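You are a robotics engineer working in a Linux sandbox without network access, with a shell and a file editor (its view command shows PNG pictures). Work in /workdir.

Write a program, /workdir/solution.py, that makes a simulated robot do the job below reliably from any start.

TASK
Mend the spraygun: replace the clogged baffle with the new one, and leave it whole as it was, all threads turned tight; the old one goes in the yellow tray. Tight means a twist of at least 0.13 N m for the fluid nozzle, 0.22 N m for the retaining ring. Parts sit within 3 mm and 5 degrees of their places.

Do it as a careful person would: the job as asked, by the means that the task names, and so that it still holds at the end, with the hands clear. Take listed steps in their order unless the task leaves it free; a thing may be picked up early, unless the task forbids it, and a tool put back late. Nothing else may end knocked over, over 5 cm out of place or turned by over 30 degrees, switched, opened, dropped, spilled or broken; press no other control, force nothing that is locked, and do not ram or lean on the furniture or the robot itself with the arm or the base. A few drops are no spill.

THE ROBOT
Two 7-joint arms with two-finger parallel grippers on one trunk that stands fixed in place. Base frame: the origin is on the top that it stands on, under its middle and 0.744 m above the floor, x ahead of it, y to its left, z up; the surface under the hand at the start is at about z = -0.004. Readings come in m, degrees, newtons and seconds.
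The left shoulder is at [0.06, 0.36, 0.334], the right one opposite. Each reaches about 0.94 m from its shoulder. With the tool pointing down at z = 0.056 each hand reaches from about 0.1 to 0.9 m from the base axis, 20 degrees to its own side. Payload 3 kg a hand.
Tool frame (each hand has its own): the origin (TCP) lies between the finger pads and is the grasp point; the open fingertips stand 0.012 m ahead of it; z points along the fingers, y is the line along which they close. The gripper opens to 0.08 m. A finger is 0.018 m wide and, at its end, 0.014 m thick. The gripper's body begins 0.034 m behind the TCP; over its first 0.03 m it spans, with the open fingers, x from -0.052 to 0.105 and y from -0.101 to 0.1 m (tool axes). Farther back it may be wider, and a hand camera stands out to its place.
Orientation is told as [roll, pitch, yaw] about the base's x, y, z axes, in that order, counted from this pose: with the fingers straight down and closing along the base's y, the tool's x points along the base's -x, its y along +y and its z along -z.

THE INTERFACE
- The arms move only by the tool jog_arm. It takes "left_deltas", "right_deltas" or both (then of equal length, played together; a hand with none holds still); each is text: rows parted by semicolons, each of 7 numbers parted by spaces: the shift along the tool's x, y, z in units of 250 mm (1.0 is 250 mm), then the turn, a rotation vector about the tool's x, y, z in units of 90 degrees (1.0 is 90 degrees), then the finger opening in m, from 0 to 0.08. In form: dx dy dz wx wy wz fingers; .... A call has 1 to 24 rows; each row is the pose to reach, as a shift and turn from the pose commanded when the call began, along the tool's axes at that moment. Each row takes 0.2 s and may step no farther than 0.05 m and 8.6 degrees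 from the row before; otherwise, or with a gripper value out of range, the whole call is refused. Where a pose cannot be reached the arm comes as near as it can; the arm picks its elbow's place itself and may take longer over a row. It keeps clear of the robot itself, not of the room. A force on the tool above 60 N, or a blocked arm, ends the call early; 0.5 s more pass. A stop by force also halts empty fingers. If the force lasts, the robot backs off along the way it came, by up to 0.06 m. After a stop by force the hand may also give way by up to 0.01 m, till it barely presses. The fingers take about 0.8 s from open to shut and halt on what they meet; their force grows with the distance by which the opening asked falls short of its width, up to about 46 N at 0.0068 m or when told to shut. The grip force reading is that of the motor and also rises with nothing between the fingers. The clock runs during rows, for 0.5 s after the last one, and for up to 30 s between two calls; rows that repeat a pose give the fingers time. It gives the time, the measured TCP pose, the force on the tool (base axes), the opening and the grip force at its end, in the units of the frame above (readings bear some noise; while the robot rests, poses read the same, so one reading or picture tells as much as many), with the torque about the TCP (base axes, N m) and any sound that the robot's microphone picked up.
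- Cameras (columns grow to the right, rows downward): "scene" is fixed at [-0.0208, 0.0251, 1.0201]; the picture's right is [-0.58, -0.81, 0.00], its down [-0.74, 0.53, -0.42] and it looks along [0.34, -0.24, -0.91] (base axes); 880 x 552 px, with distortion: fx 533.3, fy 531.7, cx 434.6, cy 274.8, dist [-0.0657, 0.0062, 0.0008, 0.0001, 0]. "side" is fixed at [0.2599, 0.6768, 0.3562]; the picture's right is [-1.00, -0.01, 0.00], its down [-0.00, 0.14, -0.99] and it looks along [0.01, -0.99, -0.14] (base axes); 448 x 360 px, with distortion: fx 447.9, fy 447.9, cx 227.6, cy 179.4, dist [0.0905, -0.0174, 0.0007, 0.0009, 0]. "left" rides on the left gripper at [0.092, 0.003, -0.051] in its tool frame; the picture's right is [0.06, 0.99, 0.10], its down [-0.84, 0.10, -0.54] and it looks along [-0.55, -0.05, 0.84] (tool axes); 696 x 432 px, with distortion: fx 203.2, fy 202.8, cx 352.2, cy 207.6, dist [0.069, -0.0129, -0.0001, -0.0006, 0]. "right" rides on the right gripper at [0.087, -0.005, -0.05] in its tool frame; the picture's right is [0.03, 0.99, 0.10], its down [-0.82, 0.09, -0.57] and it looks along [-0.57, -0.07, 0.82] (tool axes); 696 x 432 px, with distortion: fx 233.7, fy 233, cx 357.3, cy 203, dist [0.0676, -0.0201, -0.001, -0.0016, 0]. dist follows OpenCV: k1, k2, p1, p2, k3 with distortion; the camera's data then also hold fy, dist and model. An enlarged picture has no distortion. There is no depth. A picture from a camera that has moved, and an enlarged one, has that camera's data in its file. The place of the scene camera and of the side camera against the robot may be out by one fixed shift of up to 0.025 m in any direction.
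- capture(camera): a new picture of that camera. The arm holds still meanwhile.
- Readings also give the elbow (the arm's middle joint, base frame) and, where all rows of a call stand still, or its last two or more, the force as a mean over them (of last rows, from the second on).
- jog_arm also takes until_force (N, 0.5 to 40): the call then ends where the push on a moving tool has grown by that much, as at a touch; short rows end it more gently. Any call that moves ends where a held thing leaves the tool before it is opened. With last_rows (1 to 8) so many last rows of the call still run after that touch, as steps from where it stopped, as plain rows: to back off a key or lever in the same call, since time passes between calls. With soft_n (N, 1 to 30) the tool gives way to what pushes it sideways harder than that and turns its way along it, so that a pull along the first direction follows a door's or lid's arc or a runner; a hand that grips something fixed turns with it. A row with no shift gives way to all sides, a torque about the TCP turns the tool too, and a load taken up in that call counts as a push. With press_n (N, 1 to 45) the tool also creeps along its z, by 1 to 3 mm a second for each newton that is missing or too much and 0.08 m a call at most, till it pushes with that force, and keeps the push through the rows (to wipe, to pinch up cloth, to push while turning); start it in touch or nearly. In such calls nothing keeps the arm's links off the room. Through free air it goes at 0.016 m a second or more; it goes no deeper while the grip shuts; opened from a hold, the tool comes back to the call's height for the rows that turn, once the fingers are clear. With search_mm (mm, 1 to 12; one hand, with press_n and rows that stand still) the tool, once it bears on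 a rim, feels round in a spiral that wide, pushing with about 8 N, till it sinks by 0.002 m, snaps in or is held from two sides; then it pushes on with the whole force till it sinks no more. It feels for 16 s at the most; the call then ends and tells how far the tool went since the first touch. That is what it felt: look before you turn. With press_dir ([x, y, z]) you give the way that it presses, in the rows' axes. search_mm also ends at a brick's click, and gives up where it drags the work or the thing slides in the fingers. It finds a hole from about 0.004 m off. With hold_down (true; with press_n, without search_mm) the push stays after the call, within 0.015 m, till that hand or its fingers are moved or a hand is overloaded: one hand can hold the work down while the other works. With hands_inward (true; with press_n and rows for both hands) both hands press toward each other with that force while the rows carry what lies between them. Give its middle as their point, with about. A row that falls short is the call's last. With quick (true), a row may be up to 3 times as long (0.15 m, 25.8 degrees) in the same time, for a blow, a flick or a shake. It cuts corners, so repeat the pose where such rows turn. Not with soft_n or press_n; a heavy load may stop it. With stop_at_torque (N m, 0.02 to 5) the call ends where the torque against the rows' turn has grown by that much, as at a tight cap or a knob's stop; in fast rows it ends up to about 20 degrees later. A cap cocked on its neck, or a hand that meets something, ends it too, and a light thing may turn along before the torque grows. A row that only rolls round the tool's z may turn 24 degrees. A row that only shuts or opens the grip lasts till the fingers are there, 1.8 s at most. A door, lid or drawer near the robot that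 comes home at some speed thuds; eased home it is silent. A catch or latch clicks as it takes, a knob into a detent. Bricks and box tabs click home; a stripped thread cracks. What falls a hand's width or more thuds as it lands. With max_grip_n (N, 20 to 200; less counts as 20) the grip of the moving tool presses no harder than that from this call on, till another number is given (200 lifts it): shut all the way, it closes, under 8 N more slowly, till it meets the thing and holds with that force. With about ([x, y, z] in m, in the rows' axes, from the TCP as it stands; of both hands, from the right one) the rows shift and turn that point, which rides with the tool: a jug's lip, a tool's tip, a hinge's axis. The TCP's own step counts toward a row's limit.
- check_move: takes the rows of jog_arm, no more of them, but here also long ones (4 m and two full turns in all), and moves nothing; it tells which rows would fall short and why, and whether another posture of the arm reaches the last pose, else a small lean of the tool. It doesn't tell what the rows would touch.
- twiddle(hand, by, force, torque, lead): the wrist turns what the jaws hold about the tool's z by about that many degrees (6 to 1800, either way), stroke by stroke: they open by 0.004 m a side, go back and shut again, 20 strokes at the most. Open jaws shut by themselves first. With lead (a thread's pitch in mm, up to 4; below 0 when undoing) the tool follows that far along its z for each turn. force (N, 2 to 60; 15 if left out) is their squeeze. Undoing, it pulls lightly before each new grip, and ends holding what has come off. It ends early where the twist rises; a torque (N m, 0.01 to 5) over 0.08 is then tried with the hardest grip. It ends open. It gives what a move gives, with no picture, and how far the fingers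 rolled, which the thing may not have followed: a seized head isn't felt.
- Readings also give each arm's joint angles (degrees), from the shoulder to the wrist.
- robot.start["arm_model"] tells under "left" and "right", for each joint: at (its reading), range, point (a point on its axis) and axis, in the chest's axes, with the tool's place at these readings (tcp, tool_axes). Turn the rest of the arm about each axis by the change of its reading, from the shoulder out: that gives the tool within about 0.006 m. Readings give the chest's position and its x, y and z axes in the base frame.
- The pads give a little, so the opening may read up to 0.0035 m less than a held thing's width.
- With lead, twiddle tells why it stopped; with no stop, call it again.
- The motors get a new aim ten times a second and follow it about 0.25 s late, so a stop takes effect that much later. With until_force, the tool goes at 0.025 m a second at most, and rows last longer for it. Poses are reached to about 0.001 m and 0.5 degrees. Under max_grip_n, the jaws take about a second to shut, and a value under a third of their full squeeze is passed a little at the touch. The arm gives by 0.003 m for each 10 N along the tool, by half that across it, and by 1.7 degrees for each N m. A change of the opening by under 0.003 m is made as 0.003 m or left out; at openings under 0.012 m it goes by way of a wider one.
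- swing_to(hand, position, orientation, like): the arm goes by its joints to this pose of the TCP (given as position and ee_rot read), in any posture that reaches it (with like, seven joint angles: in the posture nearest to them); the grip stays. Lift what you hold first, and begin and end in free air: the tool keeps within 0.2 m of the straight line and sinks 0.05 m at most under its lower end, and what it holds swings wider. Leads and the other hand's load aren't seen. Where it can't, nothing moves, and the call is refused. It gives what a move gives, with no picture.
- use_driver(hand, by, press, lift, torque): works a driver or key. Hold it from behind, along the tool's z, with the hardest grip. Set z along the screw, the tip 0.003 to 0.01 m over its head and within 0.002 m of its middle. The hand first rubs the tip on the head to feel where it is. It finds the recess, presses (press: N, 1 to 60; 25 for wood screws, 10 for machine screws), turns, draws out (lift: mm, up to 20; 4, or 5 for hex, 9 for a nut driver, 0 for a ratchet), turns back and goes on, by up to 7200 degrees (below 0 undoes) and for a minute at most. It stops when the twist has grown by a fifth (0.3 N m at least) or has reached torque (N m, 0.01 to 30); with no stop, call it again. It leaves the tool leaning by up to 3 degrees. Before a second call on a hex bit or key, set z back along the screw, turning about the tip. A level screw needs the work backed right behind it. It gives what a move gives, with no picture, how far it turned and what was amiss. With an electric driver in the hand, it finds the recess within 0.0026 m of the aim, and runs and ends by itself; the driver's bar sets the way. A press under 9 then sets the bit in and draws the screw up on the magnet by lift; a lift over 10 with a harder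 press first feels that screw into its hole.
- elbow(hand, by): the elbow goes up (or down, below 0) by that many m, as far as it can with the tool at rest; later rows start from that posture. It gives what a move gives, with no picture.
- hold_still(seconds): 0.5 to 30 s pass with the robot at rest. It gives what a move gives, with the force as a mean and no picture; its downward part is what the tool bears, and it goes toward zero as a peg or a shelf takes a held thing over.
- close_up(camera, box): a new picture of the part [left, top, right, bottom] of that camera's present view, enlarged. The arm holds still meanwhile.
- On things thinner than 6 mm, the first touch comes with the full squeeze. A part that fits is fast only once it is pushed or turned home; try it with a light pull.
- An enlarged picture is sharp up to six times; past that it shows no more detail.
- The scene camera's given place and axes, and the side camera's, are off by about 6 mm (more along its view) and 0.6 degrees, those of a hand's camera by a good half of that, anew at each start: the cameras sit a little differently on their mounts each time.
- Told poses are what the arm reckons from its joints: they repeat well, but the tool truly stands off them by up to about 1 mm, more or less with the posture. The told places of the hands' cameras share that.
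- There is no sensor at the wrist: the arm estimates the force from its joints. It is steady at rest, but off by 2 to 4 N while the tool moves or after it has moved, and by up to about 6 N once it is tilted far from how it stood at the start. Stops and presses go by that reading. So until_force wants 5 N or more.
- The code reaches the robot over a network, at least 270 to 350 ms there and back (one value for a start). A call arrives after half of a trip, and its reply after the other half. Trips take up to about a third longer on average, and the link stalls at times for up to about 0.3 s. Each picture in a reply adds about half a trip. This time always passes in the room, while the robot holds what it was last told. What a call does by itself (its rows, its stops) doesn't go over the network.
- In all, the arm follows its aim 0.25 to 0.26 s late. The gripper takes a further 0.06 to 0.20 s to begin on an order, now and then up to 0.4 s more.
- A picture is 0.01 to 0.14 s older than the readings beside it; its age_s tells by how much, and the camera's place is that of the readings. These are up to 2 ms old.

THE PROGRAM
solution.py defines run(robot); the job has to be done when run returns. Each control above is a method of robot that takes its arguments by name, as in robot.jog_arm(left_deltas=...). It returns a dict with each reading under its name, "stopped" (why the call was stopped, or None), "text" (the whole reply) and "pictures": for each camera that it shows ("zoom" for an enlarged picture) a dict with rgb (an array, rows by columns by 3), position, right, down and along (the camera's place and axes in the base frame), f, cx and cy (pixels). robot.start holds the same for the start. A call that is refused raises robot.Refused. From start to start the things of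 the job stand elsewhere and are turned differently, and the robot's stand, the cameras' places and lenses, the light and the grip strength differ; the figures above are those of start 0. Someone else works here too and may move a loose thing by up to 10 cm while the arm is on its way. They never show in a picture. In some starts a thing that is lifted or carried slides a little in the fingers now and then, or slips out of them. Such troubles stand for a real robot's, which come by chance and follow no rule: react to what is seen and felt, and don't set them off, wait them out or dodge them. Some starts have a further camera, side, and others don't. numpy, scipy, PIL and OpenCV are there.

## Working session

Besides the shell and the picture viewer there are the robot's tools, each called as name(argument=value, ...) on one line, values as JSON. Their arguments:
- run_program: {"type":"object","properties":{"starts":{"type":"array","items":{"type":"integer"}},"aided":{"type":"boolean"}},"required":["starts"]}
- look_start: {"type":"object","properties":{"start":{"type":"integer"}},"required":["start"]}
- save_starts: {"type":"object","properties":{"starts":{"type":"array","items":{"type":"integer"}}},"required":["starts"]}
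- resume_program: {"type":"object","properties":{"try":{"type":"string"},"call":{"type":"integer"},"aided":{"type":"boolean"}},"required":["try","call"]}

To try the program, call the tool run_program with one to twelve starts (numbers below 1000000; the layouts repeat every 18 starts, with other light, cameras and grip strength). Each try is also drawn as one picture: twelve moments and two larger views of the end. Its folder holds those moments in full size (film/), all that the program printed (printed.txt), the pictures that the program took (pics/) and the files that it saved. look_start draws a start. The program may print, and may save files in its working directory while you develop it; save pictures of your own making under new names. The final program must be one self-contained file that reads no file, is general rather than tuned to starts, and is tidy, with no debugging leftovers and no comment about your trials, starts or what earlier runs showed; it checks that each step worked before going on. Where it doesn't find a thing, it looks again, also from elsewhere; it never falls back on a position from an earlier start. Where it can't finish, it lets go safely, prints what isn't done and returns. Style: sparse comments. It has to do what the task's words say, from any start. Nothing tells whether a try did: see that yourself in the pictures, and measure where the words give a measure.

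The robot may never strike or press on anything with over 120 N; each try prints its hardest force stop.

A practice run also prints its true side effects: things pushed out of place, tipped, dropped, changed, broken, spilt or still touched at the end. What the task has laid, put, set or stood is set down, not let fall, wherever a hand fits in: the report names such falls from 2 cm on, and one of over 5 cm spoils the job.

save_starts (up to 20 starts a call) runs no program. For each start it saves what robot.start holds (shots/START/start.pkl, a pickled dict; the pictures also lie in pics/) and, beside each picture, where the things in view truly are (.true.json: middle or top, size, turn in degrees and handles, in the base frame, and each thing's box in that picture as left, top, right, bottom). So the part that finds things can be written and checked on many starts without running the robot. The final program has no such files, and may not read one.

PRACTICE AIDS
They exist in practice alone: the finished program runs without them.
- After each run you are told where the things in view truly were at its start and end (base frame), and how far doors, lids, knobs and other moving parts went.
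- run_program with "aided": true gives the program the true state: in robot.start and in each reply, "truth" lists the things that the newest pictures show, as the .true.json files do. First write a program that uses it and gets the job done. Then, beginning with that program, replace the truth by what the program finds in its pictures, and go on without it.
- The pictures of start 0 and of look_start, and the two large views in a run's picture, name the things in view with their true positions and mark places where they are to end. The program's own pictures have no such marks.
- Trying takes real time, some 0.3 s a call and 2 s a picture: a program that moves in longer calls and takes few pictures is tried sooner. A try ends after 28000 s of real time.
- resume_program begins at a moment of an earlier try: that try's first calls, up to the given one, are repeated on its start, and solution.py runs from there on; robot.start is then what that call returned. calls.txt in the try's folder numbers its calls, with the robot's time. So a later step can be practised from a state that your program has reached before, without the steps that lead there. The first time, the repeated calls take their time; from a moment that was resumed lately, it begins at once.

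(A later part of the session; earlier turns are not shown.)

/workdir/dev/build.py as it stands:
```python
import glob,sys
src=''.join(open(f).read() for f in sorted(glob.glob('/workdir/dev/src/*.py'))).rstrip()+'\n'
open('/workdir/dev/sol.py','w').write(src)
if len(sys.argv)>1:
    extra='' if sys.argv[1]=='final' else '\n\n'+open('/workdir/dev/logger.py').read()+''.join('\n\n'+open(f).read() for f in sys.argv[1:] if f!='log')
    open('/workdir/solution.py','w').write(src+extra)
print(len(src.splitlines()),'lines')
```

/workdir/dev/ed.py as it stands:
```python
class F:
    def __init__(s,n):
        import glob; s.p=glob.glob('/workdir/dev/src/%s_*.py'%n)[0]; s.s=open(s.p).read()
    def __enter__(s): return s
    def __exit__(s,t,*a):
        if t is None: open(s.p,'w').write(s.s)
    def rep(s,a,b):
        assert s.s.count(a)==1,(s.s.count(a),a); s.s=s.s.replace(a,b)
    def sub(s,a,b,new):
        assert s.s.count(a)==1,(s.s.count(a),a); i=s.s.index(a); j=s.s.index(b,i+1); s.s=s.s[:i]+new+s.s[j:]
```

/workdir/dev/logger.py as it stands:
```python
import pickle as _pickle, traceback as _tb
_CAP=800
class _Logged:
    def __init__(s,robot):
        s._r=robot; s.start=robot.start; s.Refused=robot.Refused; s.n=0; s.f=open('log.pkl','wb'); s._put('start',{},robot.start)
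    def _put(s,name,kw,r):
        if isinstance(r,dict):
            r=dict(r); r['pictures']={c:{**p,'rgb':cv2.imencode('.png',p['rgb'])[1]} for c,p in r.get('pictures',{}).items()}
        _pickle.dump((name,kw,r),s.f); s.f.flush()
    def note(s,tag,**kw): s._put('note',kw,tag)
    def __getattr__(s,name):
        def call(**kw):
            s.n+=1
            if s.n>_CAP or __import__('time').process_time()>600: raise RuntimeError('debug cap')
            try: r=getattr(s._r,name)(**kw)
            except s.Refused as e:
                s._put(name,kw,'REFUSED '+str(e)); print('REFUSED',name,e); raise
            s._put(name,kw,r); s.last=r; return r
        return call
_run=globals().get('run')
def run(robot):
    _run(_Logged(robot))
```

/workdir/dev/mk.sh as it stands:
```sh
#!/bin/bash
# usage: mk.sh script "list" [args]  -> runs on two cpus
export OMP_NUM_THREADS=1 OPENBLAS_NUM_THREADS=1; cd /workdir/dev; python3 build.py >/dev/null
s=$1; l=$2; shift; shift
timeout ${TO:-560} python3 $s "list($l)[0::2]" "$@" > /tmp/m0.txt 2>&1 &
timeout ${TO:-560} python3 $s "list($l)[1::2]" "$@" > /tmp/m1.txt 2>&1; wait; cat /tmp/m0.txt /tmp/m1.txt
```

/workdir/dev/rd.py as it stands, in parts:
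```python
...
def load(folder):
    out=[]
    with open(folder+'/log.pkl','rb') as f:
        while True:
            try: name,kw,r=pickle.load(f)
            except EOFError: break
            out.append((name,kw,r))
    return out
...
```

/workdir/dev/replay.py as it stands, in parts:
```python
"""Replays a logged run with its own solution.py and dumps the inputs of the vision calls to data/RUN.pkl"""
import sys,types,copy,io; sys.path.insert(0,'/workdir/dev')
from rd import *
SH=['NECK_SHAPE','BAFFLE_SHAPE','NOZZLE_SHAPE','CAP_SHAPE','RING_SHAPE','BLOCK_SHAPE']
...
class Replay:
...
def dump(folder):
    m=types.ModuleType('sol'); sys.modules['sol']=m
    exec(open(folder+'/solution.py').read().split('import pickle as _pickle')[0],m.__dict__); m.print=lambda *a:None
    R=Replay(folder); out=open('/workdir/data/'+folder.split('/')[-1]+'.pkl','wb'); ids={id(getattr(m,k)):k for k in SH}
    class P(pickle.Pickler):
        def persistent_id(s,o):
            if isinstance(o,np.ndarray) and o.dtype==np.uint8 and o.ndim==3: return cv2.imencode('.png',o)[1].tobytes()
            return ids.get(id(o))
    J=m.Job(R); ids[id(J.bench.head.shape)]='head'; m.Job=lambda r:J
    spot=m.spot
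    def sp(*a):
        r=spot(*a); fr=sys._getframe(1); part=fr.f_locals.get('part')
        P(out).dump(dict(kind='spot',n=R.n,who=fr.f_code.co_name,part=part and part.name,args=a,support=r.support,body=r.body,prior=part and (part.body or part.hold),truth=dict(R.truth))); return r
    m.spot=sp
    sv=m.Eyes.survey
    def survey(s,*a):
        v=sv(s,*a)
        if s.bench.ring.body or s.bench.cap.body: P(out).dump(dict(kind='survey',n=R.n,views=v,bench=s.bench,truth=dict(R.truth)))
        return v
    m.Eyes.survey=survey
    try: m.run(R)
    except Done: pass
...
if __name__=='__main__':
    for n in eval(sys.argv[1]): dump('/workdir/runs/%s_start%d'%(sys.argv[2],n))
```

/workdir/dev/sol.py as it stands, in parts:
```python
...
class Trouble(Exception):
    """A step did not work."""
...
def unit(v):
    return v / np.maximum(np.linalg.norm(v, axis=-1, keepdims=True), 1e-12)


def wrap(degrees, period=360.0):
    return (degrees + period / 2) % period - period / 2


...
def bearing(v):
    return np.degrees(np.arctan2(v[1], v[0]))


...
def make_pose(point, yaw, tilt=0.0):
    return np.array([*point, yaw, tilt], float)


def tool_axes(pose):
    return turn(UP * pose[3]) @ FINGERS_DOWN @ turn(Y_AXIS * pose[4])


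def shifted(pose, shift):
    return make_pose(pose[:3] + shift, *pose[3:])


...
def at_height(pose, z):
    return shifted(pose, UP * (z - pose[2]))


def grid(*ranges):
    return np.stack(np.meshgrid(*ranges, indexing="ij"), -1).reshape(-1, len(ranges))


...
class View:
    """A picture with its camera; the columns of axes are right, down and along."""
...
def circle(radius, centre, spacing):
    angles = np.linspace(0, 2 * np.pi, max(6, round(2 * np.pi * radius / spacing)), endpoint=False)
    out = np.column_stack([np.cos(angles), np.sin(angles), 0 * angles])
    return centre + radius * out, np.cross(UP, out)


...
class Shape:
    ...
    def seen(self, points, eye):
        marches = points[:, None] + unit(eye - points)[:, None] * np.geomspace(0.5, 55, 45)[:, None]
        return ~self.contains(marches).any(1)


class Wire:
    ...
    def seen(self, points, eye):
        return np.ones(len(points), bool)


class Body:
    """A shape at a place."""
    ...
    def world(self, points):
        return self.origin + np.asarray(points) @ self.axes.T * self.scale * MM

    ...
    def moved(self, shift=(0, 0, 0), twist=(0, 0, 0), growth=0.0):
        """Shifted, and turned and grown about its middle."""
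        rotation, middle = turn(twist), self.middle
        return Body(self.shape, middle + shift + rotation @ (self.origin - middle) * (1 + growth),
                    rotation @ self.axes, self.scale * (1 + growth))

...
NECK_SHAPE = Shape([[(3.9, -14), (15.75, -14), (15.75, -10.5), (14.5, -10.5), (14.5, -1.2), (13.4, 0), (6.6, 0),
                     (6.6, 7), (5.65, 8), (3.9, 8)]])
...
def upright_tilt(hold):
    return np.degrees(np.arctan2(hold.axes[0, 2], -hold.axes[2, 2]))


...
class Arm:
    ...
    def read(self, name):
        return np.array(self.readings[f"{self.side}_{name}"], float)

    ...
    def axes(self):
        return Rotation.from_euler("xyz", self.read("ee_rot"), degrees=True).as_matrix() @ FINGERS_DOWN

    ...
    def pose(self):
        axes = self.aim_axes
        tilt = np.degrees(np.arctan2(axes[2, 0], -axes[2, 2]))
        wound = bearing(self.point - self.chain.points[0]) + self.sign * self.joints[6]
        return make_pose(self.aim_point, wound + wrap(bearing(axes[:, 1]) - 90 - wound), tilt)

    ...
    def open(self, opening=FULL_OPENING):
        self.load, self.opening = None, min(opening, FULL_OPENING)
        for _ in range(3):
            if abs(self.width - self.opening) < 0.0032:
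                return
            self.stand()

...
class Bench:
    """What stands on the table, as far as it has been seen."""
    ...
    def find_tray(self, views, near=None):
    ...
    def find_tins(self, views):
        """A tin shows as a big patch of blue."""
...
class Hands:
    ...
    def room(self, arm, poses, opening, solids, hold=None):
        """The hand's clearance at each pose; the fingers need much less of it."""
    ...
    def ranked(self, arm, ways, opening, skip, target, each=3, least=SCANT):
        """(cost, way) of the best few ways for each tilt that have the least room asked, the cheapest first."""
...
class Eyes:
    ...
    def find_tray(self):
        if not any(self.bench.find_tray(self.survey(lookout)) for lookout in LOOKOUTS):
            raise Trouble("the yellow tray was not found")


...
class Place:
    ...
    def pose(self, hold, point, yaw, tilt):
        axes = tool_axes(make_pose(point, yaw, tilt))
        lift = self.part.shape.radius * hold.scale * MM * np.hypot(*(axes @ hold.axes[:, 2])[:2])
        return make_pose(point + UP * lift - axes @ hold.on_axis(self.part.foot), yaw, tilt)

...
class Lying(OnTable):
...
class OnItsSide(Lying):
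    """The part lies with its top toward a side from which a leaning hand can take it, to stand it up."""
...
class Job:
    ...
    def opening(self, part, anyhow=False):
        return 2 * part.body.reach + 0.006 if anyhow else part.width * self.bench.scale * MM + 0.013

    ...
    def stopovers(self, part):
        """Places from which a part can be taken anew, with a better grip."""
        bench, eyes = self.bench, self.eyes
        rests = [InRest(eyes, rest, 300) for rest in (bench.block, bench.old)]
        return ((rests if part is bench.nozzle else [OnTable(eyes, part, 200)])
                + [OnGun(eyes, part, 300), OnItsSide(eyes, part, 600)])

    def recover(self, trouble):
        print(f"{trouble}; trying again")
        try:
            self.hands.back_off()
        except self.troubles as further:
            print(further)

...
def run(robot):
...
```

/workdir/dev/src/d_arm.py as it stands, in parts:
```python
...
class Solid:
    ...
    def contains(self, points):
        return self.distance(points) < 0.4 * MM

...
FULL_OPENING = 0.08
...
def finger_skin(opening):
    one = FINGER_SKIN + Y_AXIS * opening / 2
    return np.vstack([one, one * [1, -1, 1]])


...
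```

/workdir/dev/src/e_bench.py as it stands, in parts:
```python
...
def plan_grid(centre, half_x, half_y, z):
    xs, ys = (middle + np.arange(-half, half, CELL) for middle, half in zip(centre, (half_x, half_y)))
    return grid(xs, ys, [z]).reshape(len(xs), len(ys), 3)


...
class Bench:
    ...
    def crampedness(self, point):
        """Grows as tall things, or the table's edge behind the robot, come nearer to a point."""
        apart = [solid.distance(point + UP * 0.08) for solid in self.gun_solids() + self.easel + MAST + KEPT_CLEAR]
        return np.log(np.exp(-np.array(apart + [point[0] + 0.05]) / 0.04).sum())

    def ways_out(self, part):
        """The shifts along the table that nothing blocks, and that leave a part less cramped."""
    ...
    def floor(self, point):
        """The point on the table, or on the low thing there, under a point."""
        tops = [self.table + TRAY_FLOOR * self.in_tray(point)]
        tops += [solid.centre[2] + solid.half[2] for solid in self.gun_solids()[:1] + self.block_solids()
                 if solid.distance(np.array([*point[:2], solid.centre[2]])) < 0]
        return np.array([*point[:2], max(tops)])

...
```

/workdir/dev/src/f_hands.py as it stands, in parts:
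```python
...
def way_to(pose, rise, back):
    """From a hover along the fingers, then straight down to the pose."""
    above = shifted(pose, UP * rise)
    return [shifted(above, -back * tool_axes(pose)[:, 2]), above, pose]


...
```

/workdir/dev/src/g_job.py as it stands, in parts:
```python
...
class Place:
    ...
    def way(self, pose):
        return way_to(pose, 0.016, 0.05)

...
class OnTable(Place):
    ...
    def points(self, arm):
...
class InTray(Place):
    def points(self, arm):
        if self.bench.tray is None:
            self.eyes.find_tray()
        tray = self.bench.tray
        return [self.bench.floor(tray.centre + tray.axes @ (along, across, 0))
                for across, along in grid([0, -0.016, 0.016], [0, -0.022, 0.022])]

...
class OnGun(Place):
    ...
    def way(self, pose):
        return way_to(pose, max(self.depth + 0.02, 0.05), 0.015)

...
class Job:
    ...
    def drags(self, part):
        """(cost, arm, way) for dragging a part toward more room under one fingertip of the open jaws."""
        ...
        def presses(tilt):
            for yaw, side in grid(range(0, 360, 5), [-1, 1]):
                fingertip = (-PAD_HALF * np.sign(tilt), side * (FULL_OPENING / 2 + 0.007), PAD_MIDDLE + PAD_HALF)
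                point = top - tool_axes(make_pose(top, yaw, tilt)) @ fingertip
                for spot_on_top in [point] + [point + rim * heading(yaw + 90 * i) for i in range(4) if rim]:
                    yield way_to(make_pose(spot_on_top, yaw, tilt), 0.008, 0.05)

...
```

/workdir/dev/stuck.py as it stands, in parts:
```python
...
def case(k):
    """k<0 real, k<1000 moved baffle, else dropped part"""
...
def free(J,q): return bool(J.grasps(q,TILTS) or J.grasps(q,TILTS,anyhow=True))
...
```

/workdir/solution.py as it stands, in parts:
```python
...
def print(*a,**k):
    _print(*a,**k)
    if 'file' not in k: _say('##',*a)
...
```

```bash
cd /workdir/dev; cat > state.py <<'E'
"""state('050_61', n): replays n calls of a debug run; gives the Job rebuilt on the classes of the current source."""
import sys,os,types,pickle; sys.path.insert(0,'/workdir/dev')
import replay,sol
from replay import Replay,Done,SH
class Dummy:
    class Refused(Exception): pass
def state(run,n):
    cache='/tmp/state_%s_%d.pkl'%(run,n)
    if not os.path.exists(cache):
        folder='/workdir/runs/'+run.replace('_','_start'); argv=sys.argv; sys.argv=['','','',str(n)]
        m=types.ModuleType('sol'); sys.modules['sol']=m
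        exec(open(folder+'/solution.py').read().split('import pickle as _pickle')[0],m.__dict__); m.print=lambda *a:None
        R=Replay(folder); J=m.Job(R); m.Job0=m.Job; m.Job=lambda r:J
        try: m.run(R)
        except Done: pass
        m.Job=m.Job0; ids={id(getattr(m,k)):k for k in SH}; ids[id(R)]='robot'; ids[id(R.Refused)]='refused'; J.truth=R.truth
        class P(pickle.Pickler):
            def persistent_id(s,o): return ids.get(id(o))
        with open(cache,'wb') as f: P(f).dump(J)
        sys.modules['sol']=sol; sys.argv=argv
    class U(pickle.Unpickler):
        def persistent_load(s,k): return Dummy() if k=='robot' else Dummy.Refused if k=='refused' else getattr(sol,k)
    return U(open(cache,'rb')).load()
E
python3 build.py >/dev/null; cat > /tmp/t52.py <<'E'
import sys; sys.path.insert(0,'/workdir/dev')
from state import *
from sol import *
np.set_printoptions(precision=3,suppress=True,linewidth=200)
J=state('050_61',421); arm=J.hands.working; part=arm.load
print(arm.side,arm.pose,J.bench.gun.origin,J.bench.gun.yaw,len(J.eyes.spots),upright_tilt(part.hold),part.hold.axes[:,2])
for place in [Lying(J.eyes,part,[arm.pose[4]-upright_tilt(part.hold)]),OnItsSide(J.eyes,part,600)]:
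  for point,ways in place.ways(arm,part.hold):
    solids=J.bench.solids([part])
    if not ways: print(point,'none'); continue
    rooms=J.hands.room(arm,np.vstack(ways),J.opening(part),solids).reshape(len(ways),-1).min(1)
    print(point,len(ways),sorted({round(w[0][4]) for w in ways}),rooms.max().round(4),ways[0][2][2].round(4),len(J.hands.ranked(arm,ways,J.opening(part),[part],point,1)))
E
(timeout 550 python3 -c "
import sys; sys.path.insert(0,'/workdir/dev')
from state import *
state('050_64',340)" &) ; timeout 550 python3 /tmp/t52.py
```

```text
left [  0.173   0.019   0.135 -20.046 -24.92 ] [ 0.248 -0.012  0.149] -85.39921306616624 555 -120.45840973678351 [-0.85   0.164  0.5  ]
[ 0.156  0.024 -0.003] 24 [-25] -0.0085 0.0137 0
[ 0.332  0.04  -0.003] 24 [-25] -0.0032 0.0137 0
[ 0.38  -0.12  -0.003] 24 [-25] -0.0015 0.0137 0
[ 0.364 -0.04  -0.003] 24 [-25] -0.0108 0.0137 0
[ 0.156  0.024 -0.003] none
[ 0.332  0.04  -0.003] none
[ 0.38  -0.12  -0.003] none
[ 0.364 -0.04  -0.003] none
```

```bash
cd /workdir; sed -n '121,175p' runs/050_start64/debug.txt | grep -v "sight_in_hand" | sed 's/ s 1.[01].*//; s/ d \[[^]]*\]//; s/  */ /g' | cut -c1-140
```

```text
[302] ## the fluid nozzle slipped out of the fingers; trying again
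[305] sight_loose nozzle sup 0.21 o [186.6 108.1 -1.3] lean 53.2 yaw -12.5
[309] sight_loose nozzle sup 0.07 o [194. 195.3 3. ] lean 94.9 yaw -157.5
[310] sight_loose nozzle sup 0.06 o [196.6 210.7 13.7] lean 132.9 yaw -74.1
[311] sight_loose nozzle sup 0.07 o [208.8 205.7 -5.3] lean 53.2 yaw -144.7
[314] sight_loose nozzle sup 0.21 o [205.8 199.2 2.9] lean 94.6 yaw -25.5
[323] find_tray True (array([184. , 134. , 4.4]), 120) t 1.5
[324] sight_loose nozzle sup 0.59 o [163.8 147. 17.8] lean 133.0 yaw -41.6
[329] sight_loose nozzle sup 0.65 o [163.7 150.8 18.1] lean 133.7 yaw -46.7
[329] fetch fluid nozzle t 3.5
[335] ## no good grip was found on the fluid nozzle; trying again
[336] sight_loose nozzle sup 0.04 o [218.2 182.2 7.2] lean 95.7 yaw 51.3
[340] sight_loose nozzle sup 0.48 o [176.8 158.3 7. ] lean 94.2 yaw 51.0
[341] sight_loose nozzle sup 0.31 o [177. 164.1 7.1] lean 95.2 yaw -79.3
[342] sight_loose nozzle sup 0.12 o [193.8 202.6 -5.3] lean 53.1 yaw 145.4
[343] sight_loose nozzle sup 0.48 o [176.8 158.3 6.9] lean 94.1 yaw 51.2
[343] fetch fluid nozzle t 3.4
[347] feel right TOUCH [0.5 0.3 3.3] [ 1.2 -2.2 0.9]
[350] ## no good grip was found on the fluid nozzle; trying again
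[353] sight_loose nozzle sup 0.49 o [190.8 172.3 7.1] lean 94.6 yaw 36.9
[361] shut right w 24.7 34.3 [170.9 180.6 10.2]
[364] carry Lying 42 [332.3 -90.1 6.2 90. 0. ]
[371] feel right TOUCH [ 0.4 -0.5 12.1] [-0.2 -2.5 2. ]
[373] feel right TOUCH [ 0.3 0.4 12.2] [ 0.3 -0.1 1.7]
[375] feel right TOUCH [-0. 0.3 12.1] [ 0.1 -1.7 -0.1]
[376] lower Lying False off [ 0.1 -0.9 5.7] [332.3 -90.1 6.2 90. 0. ]
[377] ## the fluid nozzle did not go into its place; trying again
[379] look_in_hand => o [ -8.2 -19.9 3.3] lean 100.4 t 2.0
[381] carry OnItsSide 621 [332.1 8.3 6.8 75. 10.4] t 1.5
[382] ## the place for the fluid nozzle has changed; trying again
[384] look_in_hand => o [ -8.2 -19.9 3.3] lean 100.4 t 1.7
[386] carry OnItsSide 620 [316.9 69.2 6.8 105. 10.4] t 1.0
[387] ## the place for the fluid nozzle has changed; trying again
[389] look_in_hand => o [ -8.2 -19.9 3.3] lean 100.4 t 1.8
[391] carry OnItsSide 621 [ 349. -164.6 6.8 45. 10.4]
[392] ## the place for the fluid nozzle has changed; trying again
[394] look_in_hand => o [ -8.2 -19.9 3.3] lean 100.4 t 1.8
[396] carry OnItsSide 620 [284.9 21.2 6.8 105. 10.4]
[397] ## the place for the fluid nozzle has changed; trying again
[399] look_in_hand => o [ -8.2 -19.9 3.3] lean 100.4 t 1.8
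[401] carry OnItsSide 628 [284.3 121.9 6.8 60. 10.4] t 1.1
[402] ## the place for the fluid nozzle has changed; trying again
[402] ## stopped: the fluid nozzle could not be brought to its place
[402] ## not done: fit the new baffle; fit and tighten the fluid nozzle; fit the air cap; fit and tighten the retaining ring; see that the c
```

```bash
cd /workdir/dev; cat >> state.py <<'E'
def plan_view(J,marks=(),out='/workdir/pics/m.jpg'):
    import numpy as np,cv2
    b=J.bench; P=sol.plan_grid((0.3,0),0.4,0.6,b.table); im=np.full(P.shape,255,np.uint8)
    for z,c in((0.15,210),(0.08,170),(0.04,130),(0.004,70)):
        for s in b.solids()+sol.MAST+sol.PEDESTALS+sol.FOOTPLATES: im[s.contains(P+sol.UP*z)]=c
    px=lambda p:tuple(int(v) for v in ((p[:2]-P[0,0,:2])/sol.CELL)[::-1])
    for p in J.eyes.spots: cv2.circle(im,px(p),1,(0,180,0),-1)
    for p in marks: cv2.circle(im,px(np.array(p)),4,(0,0,255),-1)
    cv2.imwrite(out,im[::-1,::-1])
E
cat >> /tmp/t52.py <<'E'
plan_view(J,list(place.points(arm)))
E
python3 /tmp/t52.py >/dev/null
```

```text
(no output)
```

View /workdir/pics/m.jpg

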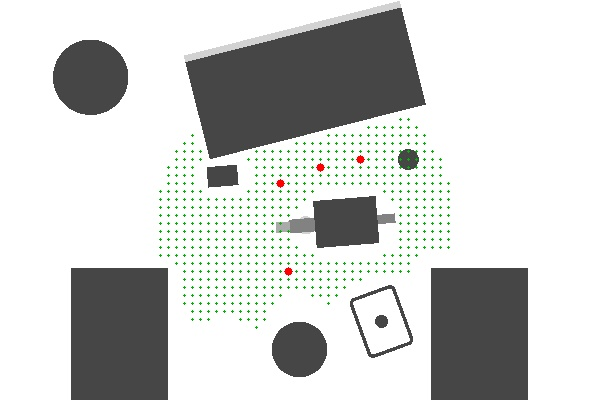

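```bash
cd /workdir/dev; python3 - <<'E'
from ed import F
with F('g') as f:
    f.rep("    room, choices = 0.13, 2\n","    room = 0.13\n")
    f.rep("    room, choices = 0.2, 4\n","    room = 0.2\n")
    f.rep("for _ in range(self.choices):","for _ in range(9):")
    f.rep('''        def presses(tilt):
            for yaw, side in grid(range(0, 360, 5), [-1, 1]):''','''        def presses(tilt):
            for yaw, side in grid(np.arange(hands.random.uniform(0, 5), 360, 5), [-1, 1]):''')
    f.rep('''            ways = [way + [shifted(way[-1], sweep / 2), shifted(way[-1], sweep)] for tilt in range(-34, 63, 6)
''','''            ways = [way + [shifted(way[-1], sweep / 2), shifted(way[-1], sweep)]
                    for tilt in np.arange(hands.random.uniform(-37, -32), 63, 5)
''')
E
cat stuck.py; cat stuck.txt; cat /tmp/t41.py
```

```text
import sys; sys.path.insert(0,'/workdir/dev')
from mock import *; from t_move import moved
REAL={-1:(7,'new',(.086,-.2385),0),-2:(3,'old',(.275,-.127),0),-3:(9,'new',(.104,.028),0),-4:(10,'nozzle',(.098,-.281),95),-5:(5,'new',(.3298,-.0823),0),-6:(0,'cap',(.098,.27),95)}
def case(k):
    """k<0 real, k<1000 moved baffle, else dropped part"""
    if 0<=k<1000: R,J,B=moved(k); part=B.new; b=part.body
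    elif k<0:
        n,name,xy,lean=REAL[k]; R,J,B=make(n); part=getattr(B,name)
        if k==-1: B.tray=Solid([.054,-.161,B.table+.012],TRAY_SIZE/2,turn(UP*16),.012,wall=.006)
        b=[b for b in part.resting(B.floor(np.array([*xy,0])),B.scale) if abs(b.lean-lean)<1][0]
        if k==-6: b=b.moved(twist=UP*-9)
    else:
        rng=np.random.default_rng(k); R,J,B=make(k%18); name=['ring','cap','nozzle','old','new','nozzle'][k//18%6]; part=getattr(B,name)
        lean=rng.choice(part.leans,p={'ring':[.5,.3,.2],'cap':[.3,.5,.15,.05],'nozzle':[.6,.35,.05]}.get(name,[.8,.2]))
        while True:
            p=B.gun.origin+[*rng.normal(0,.09,2),0]; c=[b for b in part.resting(B.floor(p),B.scale) if abs(b.lean-lean)<1]; b=c[rng.integers(len(c))]
            if p[0]>-.01 and min(s.distance(b.world(b.shape.skin)+UP*.001).min() for s in B.solids([part])+MAST+PEDESTALS)>0: break
    for q in (B.ring,B.cap,B.nozzle,B.old): q.body=None
    part.body=R.true[part]=b
    return R,J,B,part
def free(J,q): return bool(J.grasps(q,TILTS) or J.grasps(q,TILTS,anyhow=True))
def where(B,q):
    p=q.body.middle; near={k:round(min(s.distance(p) for s in v)*1000) for k,v in dict(gun=B.gun_solids()[1:],mast=MAST,ped=PEDESTALS,tray=[B.tray],easel=B.easel,tin=B.tins).items()}
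    return q.name[-6:],round(q.body.lean),(p[:2]*1000).round(),B.gun.local(p)[:2].round(),{k:v for k,v in near.items() if v<90}
if __name__=='__main__':
    if sys.argv[2]=='find':
        print([k for k in eval(sys.argv[1]) if not (lambda R,J,B,q:free(J,q))(*case(k))])
    else:
      good=0
      for k in eval(sys.argv[1]):
        R,J,B,q=case(k); w=where(B,q); log=[]; t=time.process_time(); ok=False
        for i in range(4):
            P=J.drags(q)
            if not P: break
            c,arm,way=min(P,key=lambda p:p[0]); d=way[4][:3]-way[2][:3]; q.body=q.body.moved(d)
            log.append('%d@%d/%d'%(np.linalg.norm(d)*1000,wrap(way[2][3]-bearing(d)),way[2][4]))
            if free(J,q): ok=True; break
        good+=ok
        print(k,'ok' if ok else 'STUCK',*(() if ok else w),*log,'%.0fs'%(time.process_time()-t),flush=True)
      print('freed',good)
[-1,-2,-3,-4,24,38,186,204,240,23,81,87,99,105,153,189,207,231,239,261,1088,1106,1124,1126,1138,1158,1178,1192,1208,1226,1230,1238,1254,1264,1268,1282,1284,1286,1091,1095,1099,1107,1145,1163,1165,1171,1199,1203,1219,1221,1237,1255,1261,1273,1279,1289]
import sys; sys.path.insert(0,'/workdir/dev')
import stuck; from stuck import *
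np.set_printoptions(precision=1,suppress=True,linewidth=200)
for c in eval(sys.argv[1]):
  R,J,B,q=case(c); H=J.hands
  print(c,where(B,q))
  solids=B.solids([q]); arm=H.arms[int(q.body.middle[1]>0)]
  A=grid(range(0,360,5),range(-40,81,6))
  for short in (0,.008):
    ways=[J.grasp(q,y,t,short) for y,t in A]
    r=H.room(arm,np.vstack(ways),J.opening(q,True),solids).reshape(len(ways),-1)
    for name,v in (('all',r.min(1)),('last',r[:,2])):
        i=np.argsort(-v)[:3]; print(' ',short,name,[(*A[k].tolist(),round(v[k]*1000)) for k in i])
  top=np.array([*q.body.middle[:2],q.body.world(q.shape.creases[0])[:,2].max()])
  for op in (.08,0):
    res=[]
    for side in (-1,1):
      ways=[]
      for y,t in A:
        f=(-PAD_HALF*np.sign(t),side*(op/2+.007),.012); p=top-tool_axes(make_pose(top,y,t))@f
        ways.append(way_to(make_pose(p,y,t),.008,.05))
      r=H.room(arm,np.vstack(ways),op,solids).reshape(len(ways),-1)
      res+=[(round(r[i].min()*1000),round(r[i,2]*1000),side,A[i].tolist(),[round(H.slack(a,H.from_ready(a,H.ready[a],[a.unwound(p) for p in ways[i]]),solids).min()*1000) for a in H.arms]) for i in np.argsort(-r.min(1))[:2]]
    print('  press',op,sorted(res,reverse=True)[:4])
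  print(' ',[(round(bearing(s)),round(np.linalg.norm(s)*1000)) for s in B.ways_out(q)])
```

```bash
cd /workdir/dev; python3 - <<'E'
s=open('stuck.py').read()
s=s.replace("-6:(0,'cap',(.098,.27),95)}","-6:(0,'cap',(.098,.27),95),-7:(2,'cap',(.262,-.013),95),-8:(3,'nozzle',(.272,.057),95)}")
s=s.replace("            if not P: break\n","            if not P:\n                log.append('-')\n                if log[-2:]==['-','-']: break\n                continue\n")
open('stuck.py','w').write(s)
t=open('stuck.txt').read(); open('stuck.txt','w').write(t.replace('-4,','-4,-5,-7,-8,'))
E
for s in 56 57; do grep "sight_loose" ../runs/050_start$s/debug.txt | tail -1 | cut -c1-120; done; TO=3000 ./mk.sh stuck.py "$(cat stuck.txt)" rake > /tmp/stuck_a.txt; grep -v " ok " /tmp/stuck_a.txt | sed 's/np.float64//g; s/array//g' | cut -c1-130
```

```text
[412] sight_loose cap sup 0.62 o [246.4 -13.1   9. ] d [-15.    0.1  14.8] lean 95.6 yaw 90.0 s 1.012 rng 0.21 n 217 t 3
[240] sight_loose nozzle sup 0.52 o [280.6  62.1  19.4] d [23.4  6.2 10.6] lean 133.6 yaw 21.2 s 1.017 rng 0.26 n 73 t 1
Still running in the background as job /tmp/bash_jobs.1000/2e7b7b862446 (pid 17758).
```

```bash
tail -n +3 /tmp/bash_jobs.1000/2e7b7b862446/stdout | tr -s ' '; grep "^-[578] \|^81 " /tmp/stuck_a.txt | cut -c1-100
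```

```text
-8 STUCK nozzle 95 [272. 57.] [-41. 12.] {'gun': 17} - - 14s
1158 STUCK baffle 0 [57. 37.] [108. 32.] {'gun': 22, 'mast': 13} - - 119s
1286 STUCK nozzle 95 [ 356. -119.] [22. 59.] {'gun': 53, 'easel': 13} - - 16s
1203 STUCK g ring 0 [100. 3.] [ 5. -61.] {'gun': 55, 'mast': 45} - - 118s
1255 STUCK baffle 0 [ 61. -50.] [-11. -56.] {'gun': 52, 'mast': 24} - - 120s
1273 STUCK baffle 0 [115. 8.] [-20. 15.] {'gun': 17, 'mast': 61} - - 123s
freed 24
-4 STUCK nozzle 95 [ 98. -281.] [-180. -35.] {'ped': 12} - - 8s
-7 STUCK ir cap 95 [262. -13.] [-37. -1.] {'gun': 12} - - 15s
1138 STUCK baffle 0 [170. -71.] [-20. -10.] {'gun': 16} - - 108s
1230 STUCK nozzle 95 [124. -26.] [25. 23.] {'gun': 14, 'mast': 72} - - 22s
1254 STUCK baffle 0 [ 83. -89.] [ 14. -78.] {'gun': 71, 'mast': 67, 'tray': 19} 30@-125/-18 - - 189s
1268 STUCK baffle 90 [305. -42.] [-48. 12.] {'gun': 24, 'easel': 53} - - 15s
1145 STUCK baffle 0 [ 360. -173.] [-7. 17.] {'gun': 17} - - 103s
1219 STUCK ir cap 95 [ 57. -69.] [ -1. -69.] {'gun': 64, 'mast': 34} - - 22s
1261 STUCK baffle 0 [67. 56.] [-37. -27.] {'gun': 26, 'mast': 33} - - 119s
freed 20
-5 ok 60@-91/18 52s
-8 STUCK nozzle 95 [272.  57.] [-41.  12.] {'gun': 17} - - 14s
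-7 STUCK ir cap 95 [262. -13.] [-37.  -1.] {'gun': 12} - - 15s
81 ok 60@78/31 49s
```

```bash
cd /workdir/dev; grep -n "def finger_skin" -A4 src/*.py; cat > /tmp/t53.py <<'E'
import sys; sys.path.insert(0,'/workdir/dev')
from stuck import *
def pushes(self, part):
    body, hands, out = part.body, self.hands, []
    skin=body.world(part.shape.creases[0])
    def ways_for(sweep):
        along=unit(sweep); rear=body.middle+along*((skin-body.middle)@along).min()
        for quarter,skew,tilt,side in grid(range(0,360,90),[-15,0,15],np.arange(hands.random.uniform(-37,-32),55,5),[-1,1]):
            yaw=bearing(sweep)+quarter+skew
            finger=finger_skin(FULL_OPENING); finger=finger[finger[:,1]*side>0]@tool_axes(make_pose(rear,yaw,tilt)).T
            z=self.bench.floor(body.middle)[2]+0.002-finger[:,2].min()
            low=finger[finger[:,2]+z<skin[:,2].max()-0.003]; ahead=low@along
            front=low[ahead>ahead.max()-0.002].mean(0)
            pose=at_height(make_pose(rear-front-0.004*along,yaw,tilt),z)
            for length in {0.014,0.025,np.linalg.norm(sweep)}:
                yield way_to(pose,0.008,0.05)+[shifted(pose,along*length/2),shifted(pose,along*length)]
    for sweep in self.bench.ways_out(part):
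        ways=list(ways_for(sweep))
        for arm in hands.arms:
            out+=[(cost+300*self.bench.crampedness(body.middle+way[4][:3]-way[2][:3]),arm,way) for cost,way in hands.ranked(arm,ways,FULL_OPENING,[part],body.middle)]
    return out
for k in eval(sys.argv[1]):
    R,J,B,q=case(k); log=[]; t=time.process_time(); ok=False
    for i in range(4):
        P=(J.drags(q) if i and q.body.lean>45 else []); kind='d'
        if not P: P=pushes(J,q); kind='p'
        if not P: break
        c,arm,way=min(P,key=lambda p:p[0]); d=way[4][:3]-way[2][:3]; q.body=q.body.moved(d-unit(d)*.004*(kind=='p'))
        log.append('%s%d@%d/%d'%(kind,np.linalg.norm(d)*1000,wrap(way[2][3]-bearing(d)),way[2][4]))
        if free(J,q): ok=True; break
    print(k,'ok' if ok else 'STUCK',*log,'%.0fs'%(time.process_time()-t),flush=True)
E
./mk.sh /tmp/t53.py "[-8,-7,1273,1138,1230,1268,1145,1261,1158,1286,1203,1255,-4,1254,1219]"
```

```text
src/d_arm.py:71:def finger_skin(opening):
src/d_arm.py-72-    one = FINGER_SKIN + Y_AXIS * opening / 2
src/d_arm.py-73-    return np.vstack([one, one * [1, -1, 1]])
src/d_arm.py-74-
src/d_arm.py-75-
-8 ok p60@90/50 142s
1273 STUCK 163s
1230 STUCK 129s
-7 STUCK p14@165/21 227s
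1138 STUCK 173s
1268 ok p25@-105/22 138s
```

```bash
cd /workdir; for p in runs/0{3[5-9],4?,50}_start*/printed.txt; do n=$(grep -c "not found; trying" $p); if [ $n -gt 0 ]; then echo "${p:5:13} $n $(grep -c stopped: $p)"; fi; done | tr '\n' ';'; cat dev/drop.py
```

```text
040_start162/ 9 1;040_start163/ 2 1;040_start172/ 1 1;041_start167/ 1 0;048_start216/ 9 1;050_start62/p 5 0;_CAP=1000
_rng=[None]; _due=[None]; _drops=[0]; _lift=Job.lift
def _lift2(self,arm,part,hold,way):
    if _rng[0] is None: _rng[0]=np.random.default_rng(int(abs(_R[0].start['left_position'][1])*1e5+abs(_R[0].start['pictures']['scene']['position'][1])*1e5)+_SALT)
    _due[0]=_rng[0].uniform(0.04,0.36) if _drops[0]<3 and _rng[0].random()<_PROB.get(part.name,0.3) else None
    return _lift(self,arm,part,hold,way)
Job.lift=_lift2
_SALT=7; _PROB={'fluid nozzle':0.5}
def _jog(s,**kw):
    call=_Logged.__getattr__(s,'jog_arm'); k='left' if 'left_deltas' in kw else 'right'
    R=np.array([[float(v) for v in r.split()] for r in kw[k+'_deltas'].split(';')])
    if R[-1,6]>0: _due[0]=None
    if _due[0] is not None:
        d=np.cumsum(np.linalg.norm(np.diff(np.vstack([[0,0,0],R[:,:3]]),axis=0),axis=1))*.25
        if d[-1]<_due[0]: _due[0]-=d[-1]
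        else:
            j=int(np.argmax(d>=_due[0])); R=R[:j+3].copy(); R=np.vstack([R]+[R[-1]]*(j+3-len(R))); R[j:,6]=s.last[k+'_grip_width']+.006 if k+'_grip_width' in s.last else .055
            _due[0]=None; _drops[0]+=1
            r=call(**{k+'_deltas':'; '.join(' '.join('%.6f'%v for v in x) for x in R)}); _say('INJECTED DROP',np.array(r[k+'_position'])*1000)
            r=call(**{k+'_deltas':'0 0 0 0 0 0 0'}); r=dict(r); r['stopped']='the held thing left the tool'; return r
    return call(**kw)
_Logged.jog_arm=_jog
```

```bash
cd /workdir/dev; python3 - <<'E'
from ed import F
with F('a') as f:
    f.rep('''    """A step did not work."""
''','''    """A step did not work."""


class Missing(Trouble):
    """A part is nowhere to be seen."""
''')
with F('g') as f:
    f.rep('''raise Trouble(f"the {part.name} was not found")''','''raise Missing(f"the {part.name} was not found")''')
    f.rep('''                bench.find_tray(views)
            places = sorted''','''                bench.find_tray(views)
                bench.find_tins(views)
            places = sorted''')
    f.rep("bench.find_tins(views[1:])","bench.find_tins(views)")
    f.rep("hands, stopovers, tries = self.hands, self.stopovers(part), 0","hands, stopovers, tries, searches = self.hands, self.stopovers(part), 0, 0")
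    f.rep('''            except self.troubles as trouble:
                self.recover(trouble)
        raise Trouble(f"the {part.name} could not be''','''            except self.troubles as trouble:
                searches += isinstance(trouble, Missing)
                if searches == 3:
                    raise
                self.recover(trouble)
        raise Trouble(f"the {part.name} could not be''')
E
python3 build.py >/dev/null; cat > /tmp/t54.py <<'E'
import sys; sys.path.insert(0,'/workdir/dev')
import pickle,collections,time
from sol import *
R=collections.defaultdict(list)
for name,vs,go,ga,table,scale,easel,tray,truth in pickle.load(open('/workdir/data/surveys.bin','rb')):
    b=Bench(); b.gun=Body(NECK_SHAPE,go,ga,scale); b.table=table; b.scale=scale; b.easel=easel
    t=time.process_time(); b.find_tins([View(cv2.imdecode(v[0],1),*v[1:]) for v in vs]); t=time.process_time()-t
    R[int(name.split('start')[1])%18].append('+'.join('%d,%d'%tuple(s.centre[:2]*100) for s in b.tins) or '-')
for k in sorted(R): print(k,*R[k])
print(t)
E
python3 /tmp/t54.py; ./mk.sh mock.py "range(18)" | grep -v LIMIT | cut -c1-36 | tr '\n' ';'
```

```text
0 65,42 65,42 64,42 65,42 65,42 65,42
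1 11,59 11,59 -
2 60,32 59,31 59,31
3 61,40 61,40 61,40
4 22,50 21,49 21,50
5 61,31 60,29 60,29 60,29
6 9,-54 9,-54 8,-54 9,-54 9,-54 9,-54
7 53,42 53,42 53,42 53,42
8 68,31 69,32 69,32 69,32
9 55,53 54,52 53,51 54,51
10 - - - - - -
11 6,-51 5,-52
12 20,48 20,49
13 15,50 15,50 15,50
14 57,39 57,39
15 53,41 52,41 53,41
16 66,40 65,41 65,40 66,41
17 57,44 57,44 56,43
0.3849362019999987
0 OK calls 248 40 fails 0 cpu 11  ri;2 OK calls 247 40 fails 0 cpu 12  ri;4 OK calls 255 42 fails 0 cpu 12  ri;6 OK calls 293 49 fails 0 cpu 32  ri;8 OK calls 254 42 fails 0 cpu 13  ri;10 OK calls 285 46 fails 0 cpu 18  r;12 OK calls 260 43 fails 0 cpu 43  r;14 OK calls 258 42 fails 0 cpu 29  r;16 OK calls 257 45 fails 0 cpu 20  r;1 OK calls 267 43 fails 0 cpu 14  ri;3 OK calls 247 40 fails 0 cpu 27  ri;5 OK calls 305 54 fails 0 cpu 40  ri;7 OK calls 252 40 fails 0 cpu 28  ri;9 OK calls 260 43 fails 0 cpu 29  ri;11 OK calls 270 45 fails 0 cpu 11  r;13 OK calls 268 43 fails 0 cpu 19  r;15 OK calls 265 43 fails 0 cpu 21  r;17 OK calls 256 44 fails 0 cpu 10  r;
```

```bash
cd /workdir; python3 dev/build.py dev/debug.py dev/drop.py; cp -r dev/src dev/src_v10
```

```text
2372 lines
```

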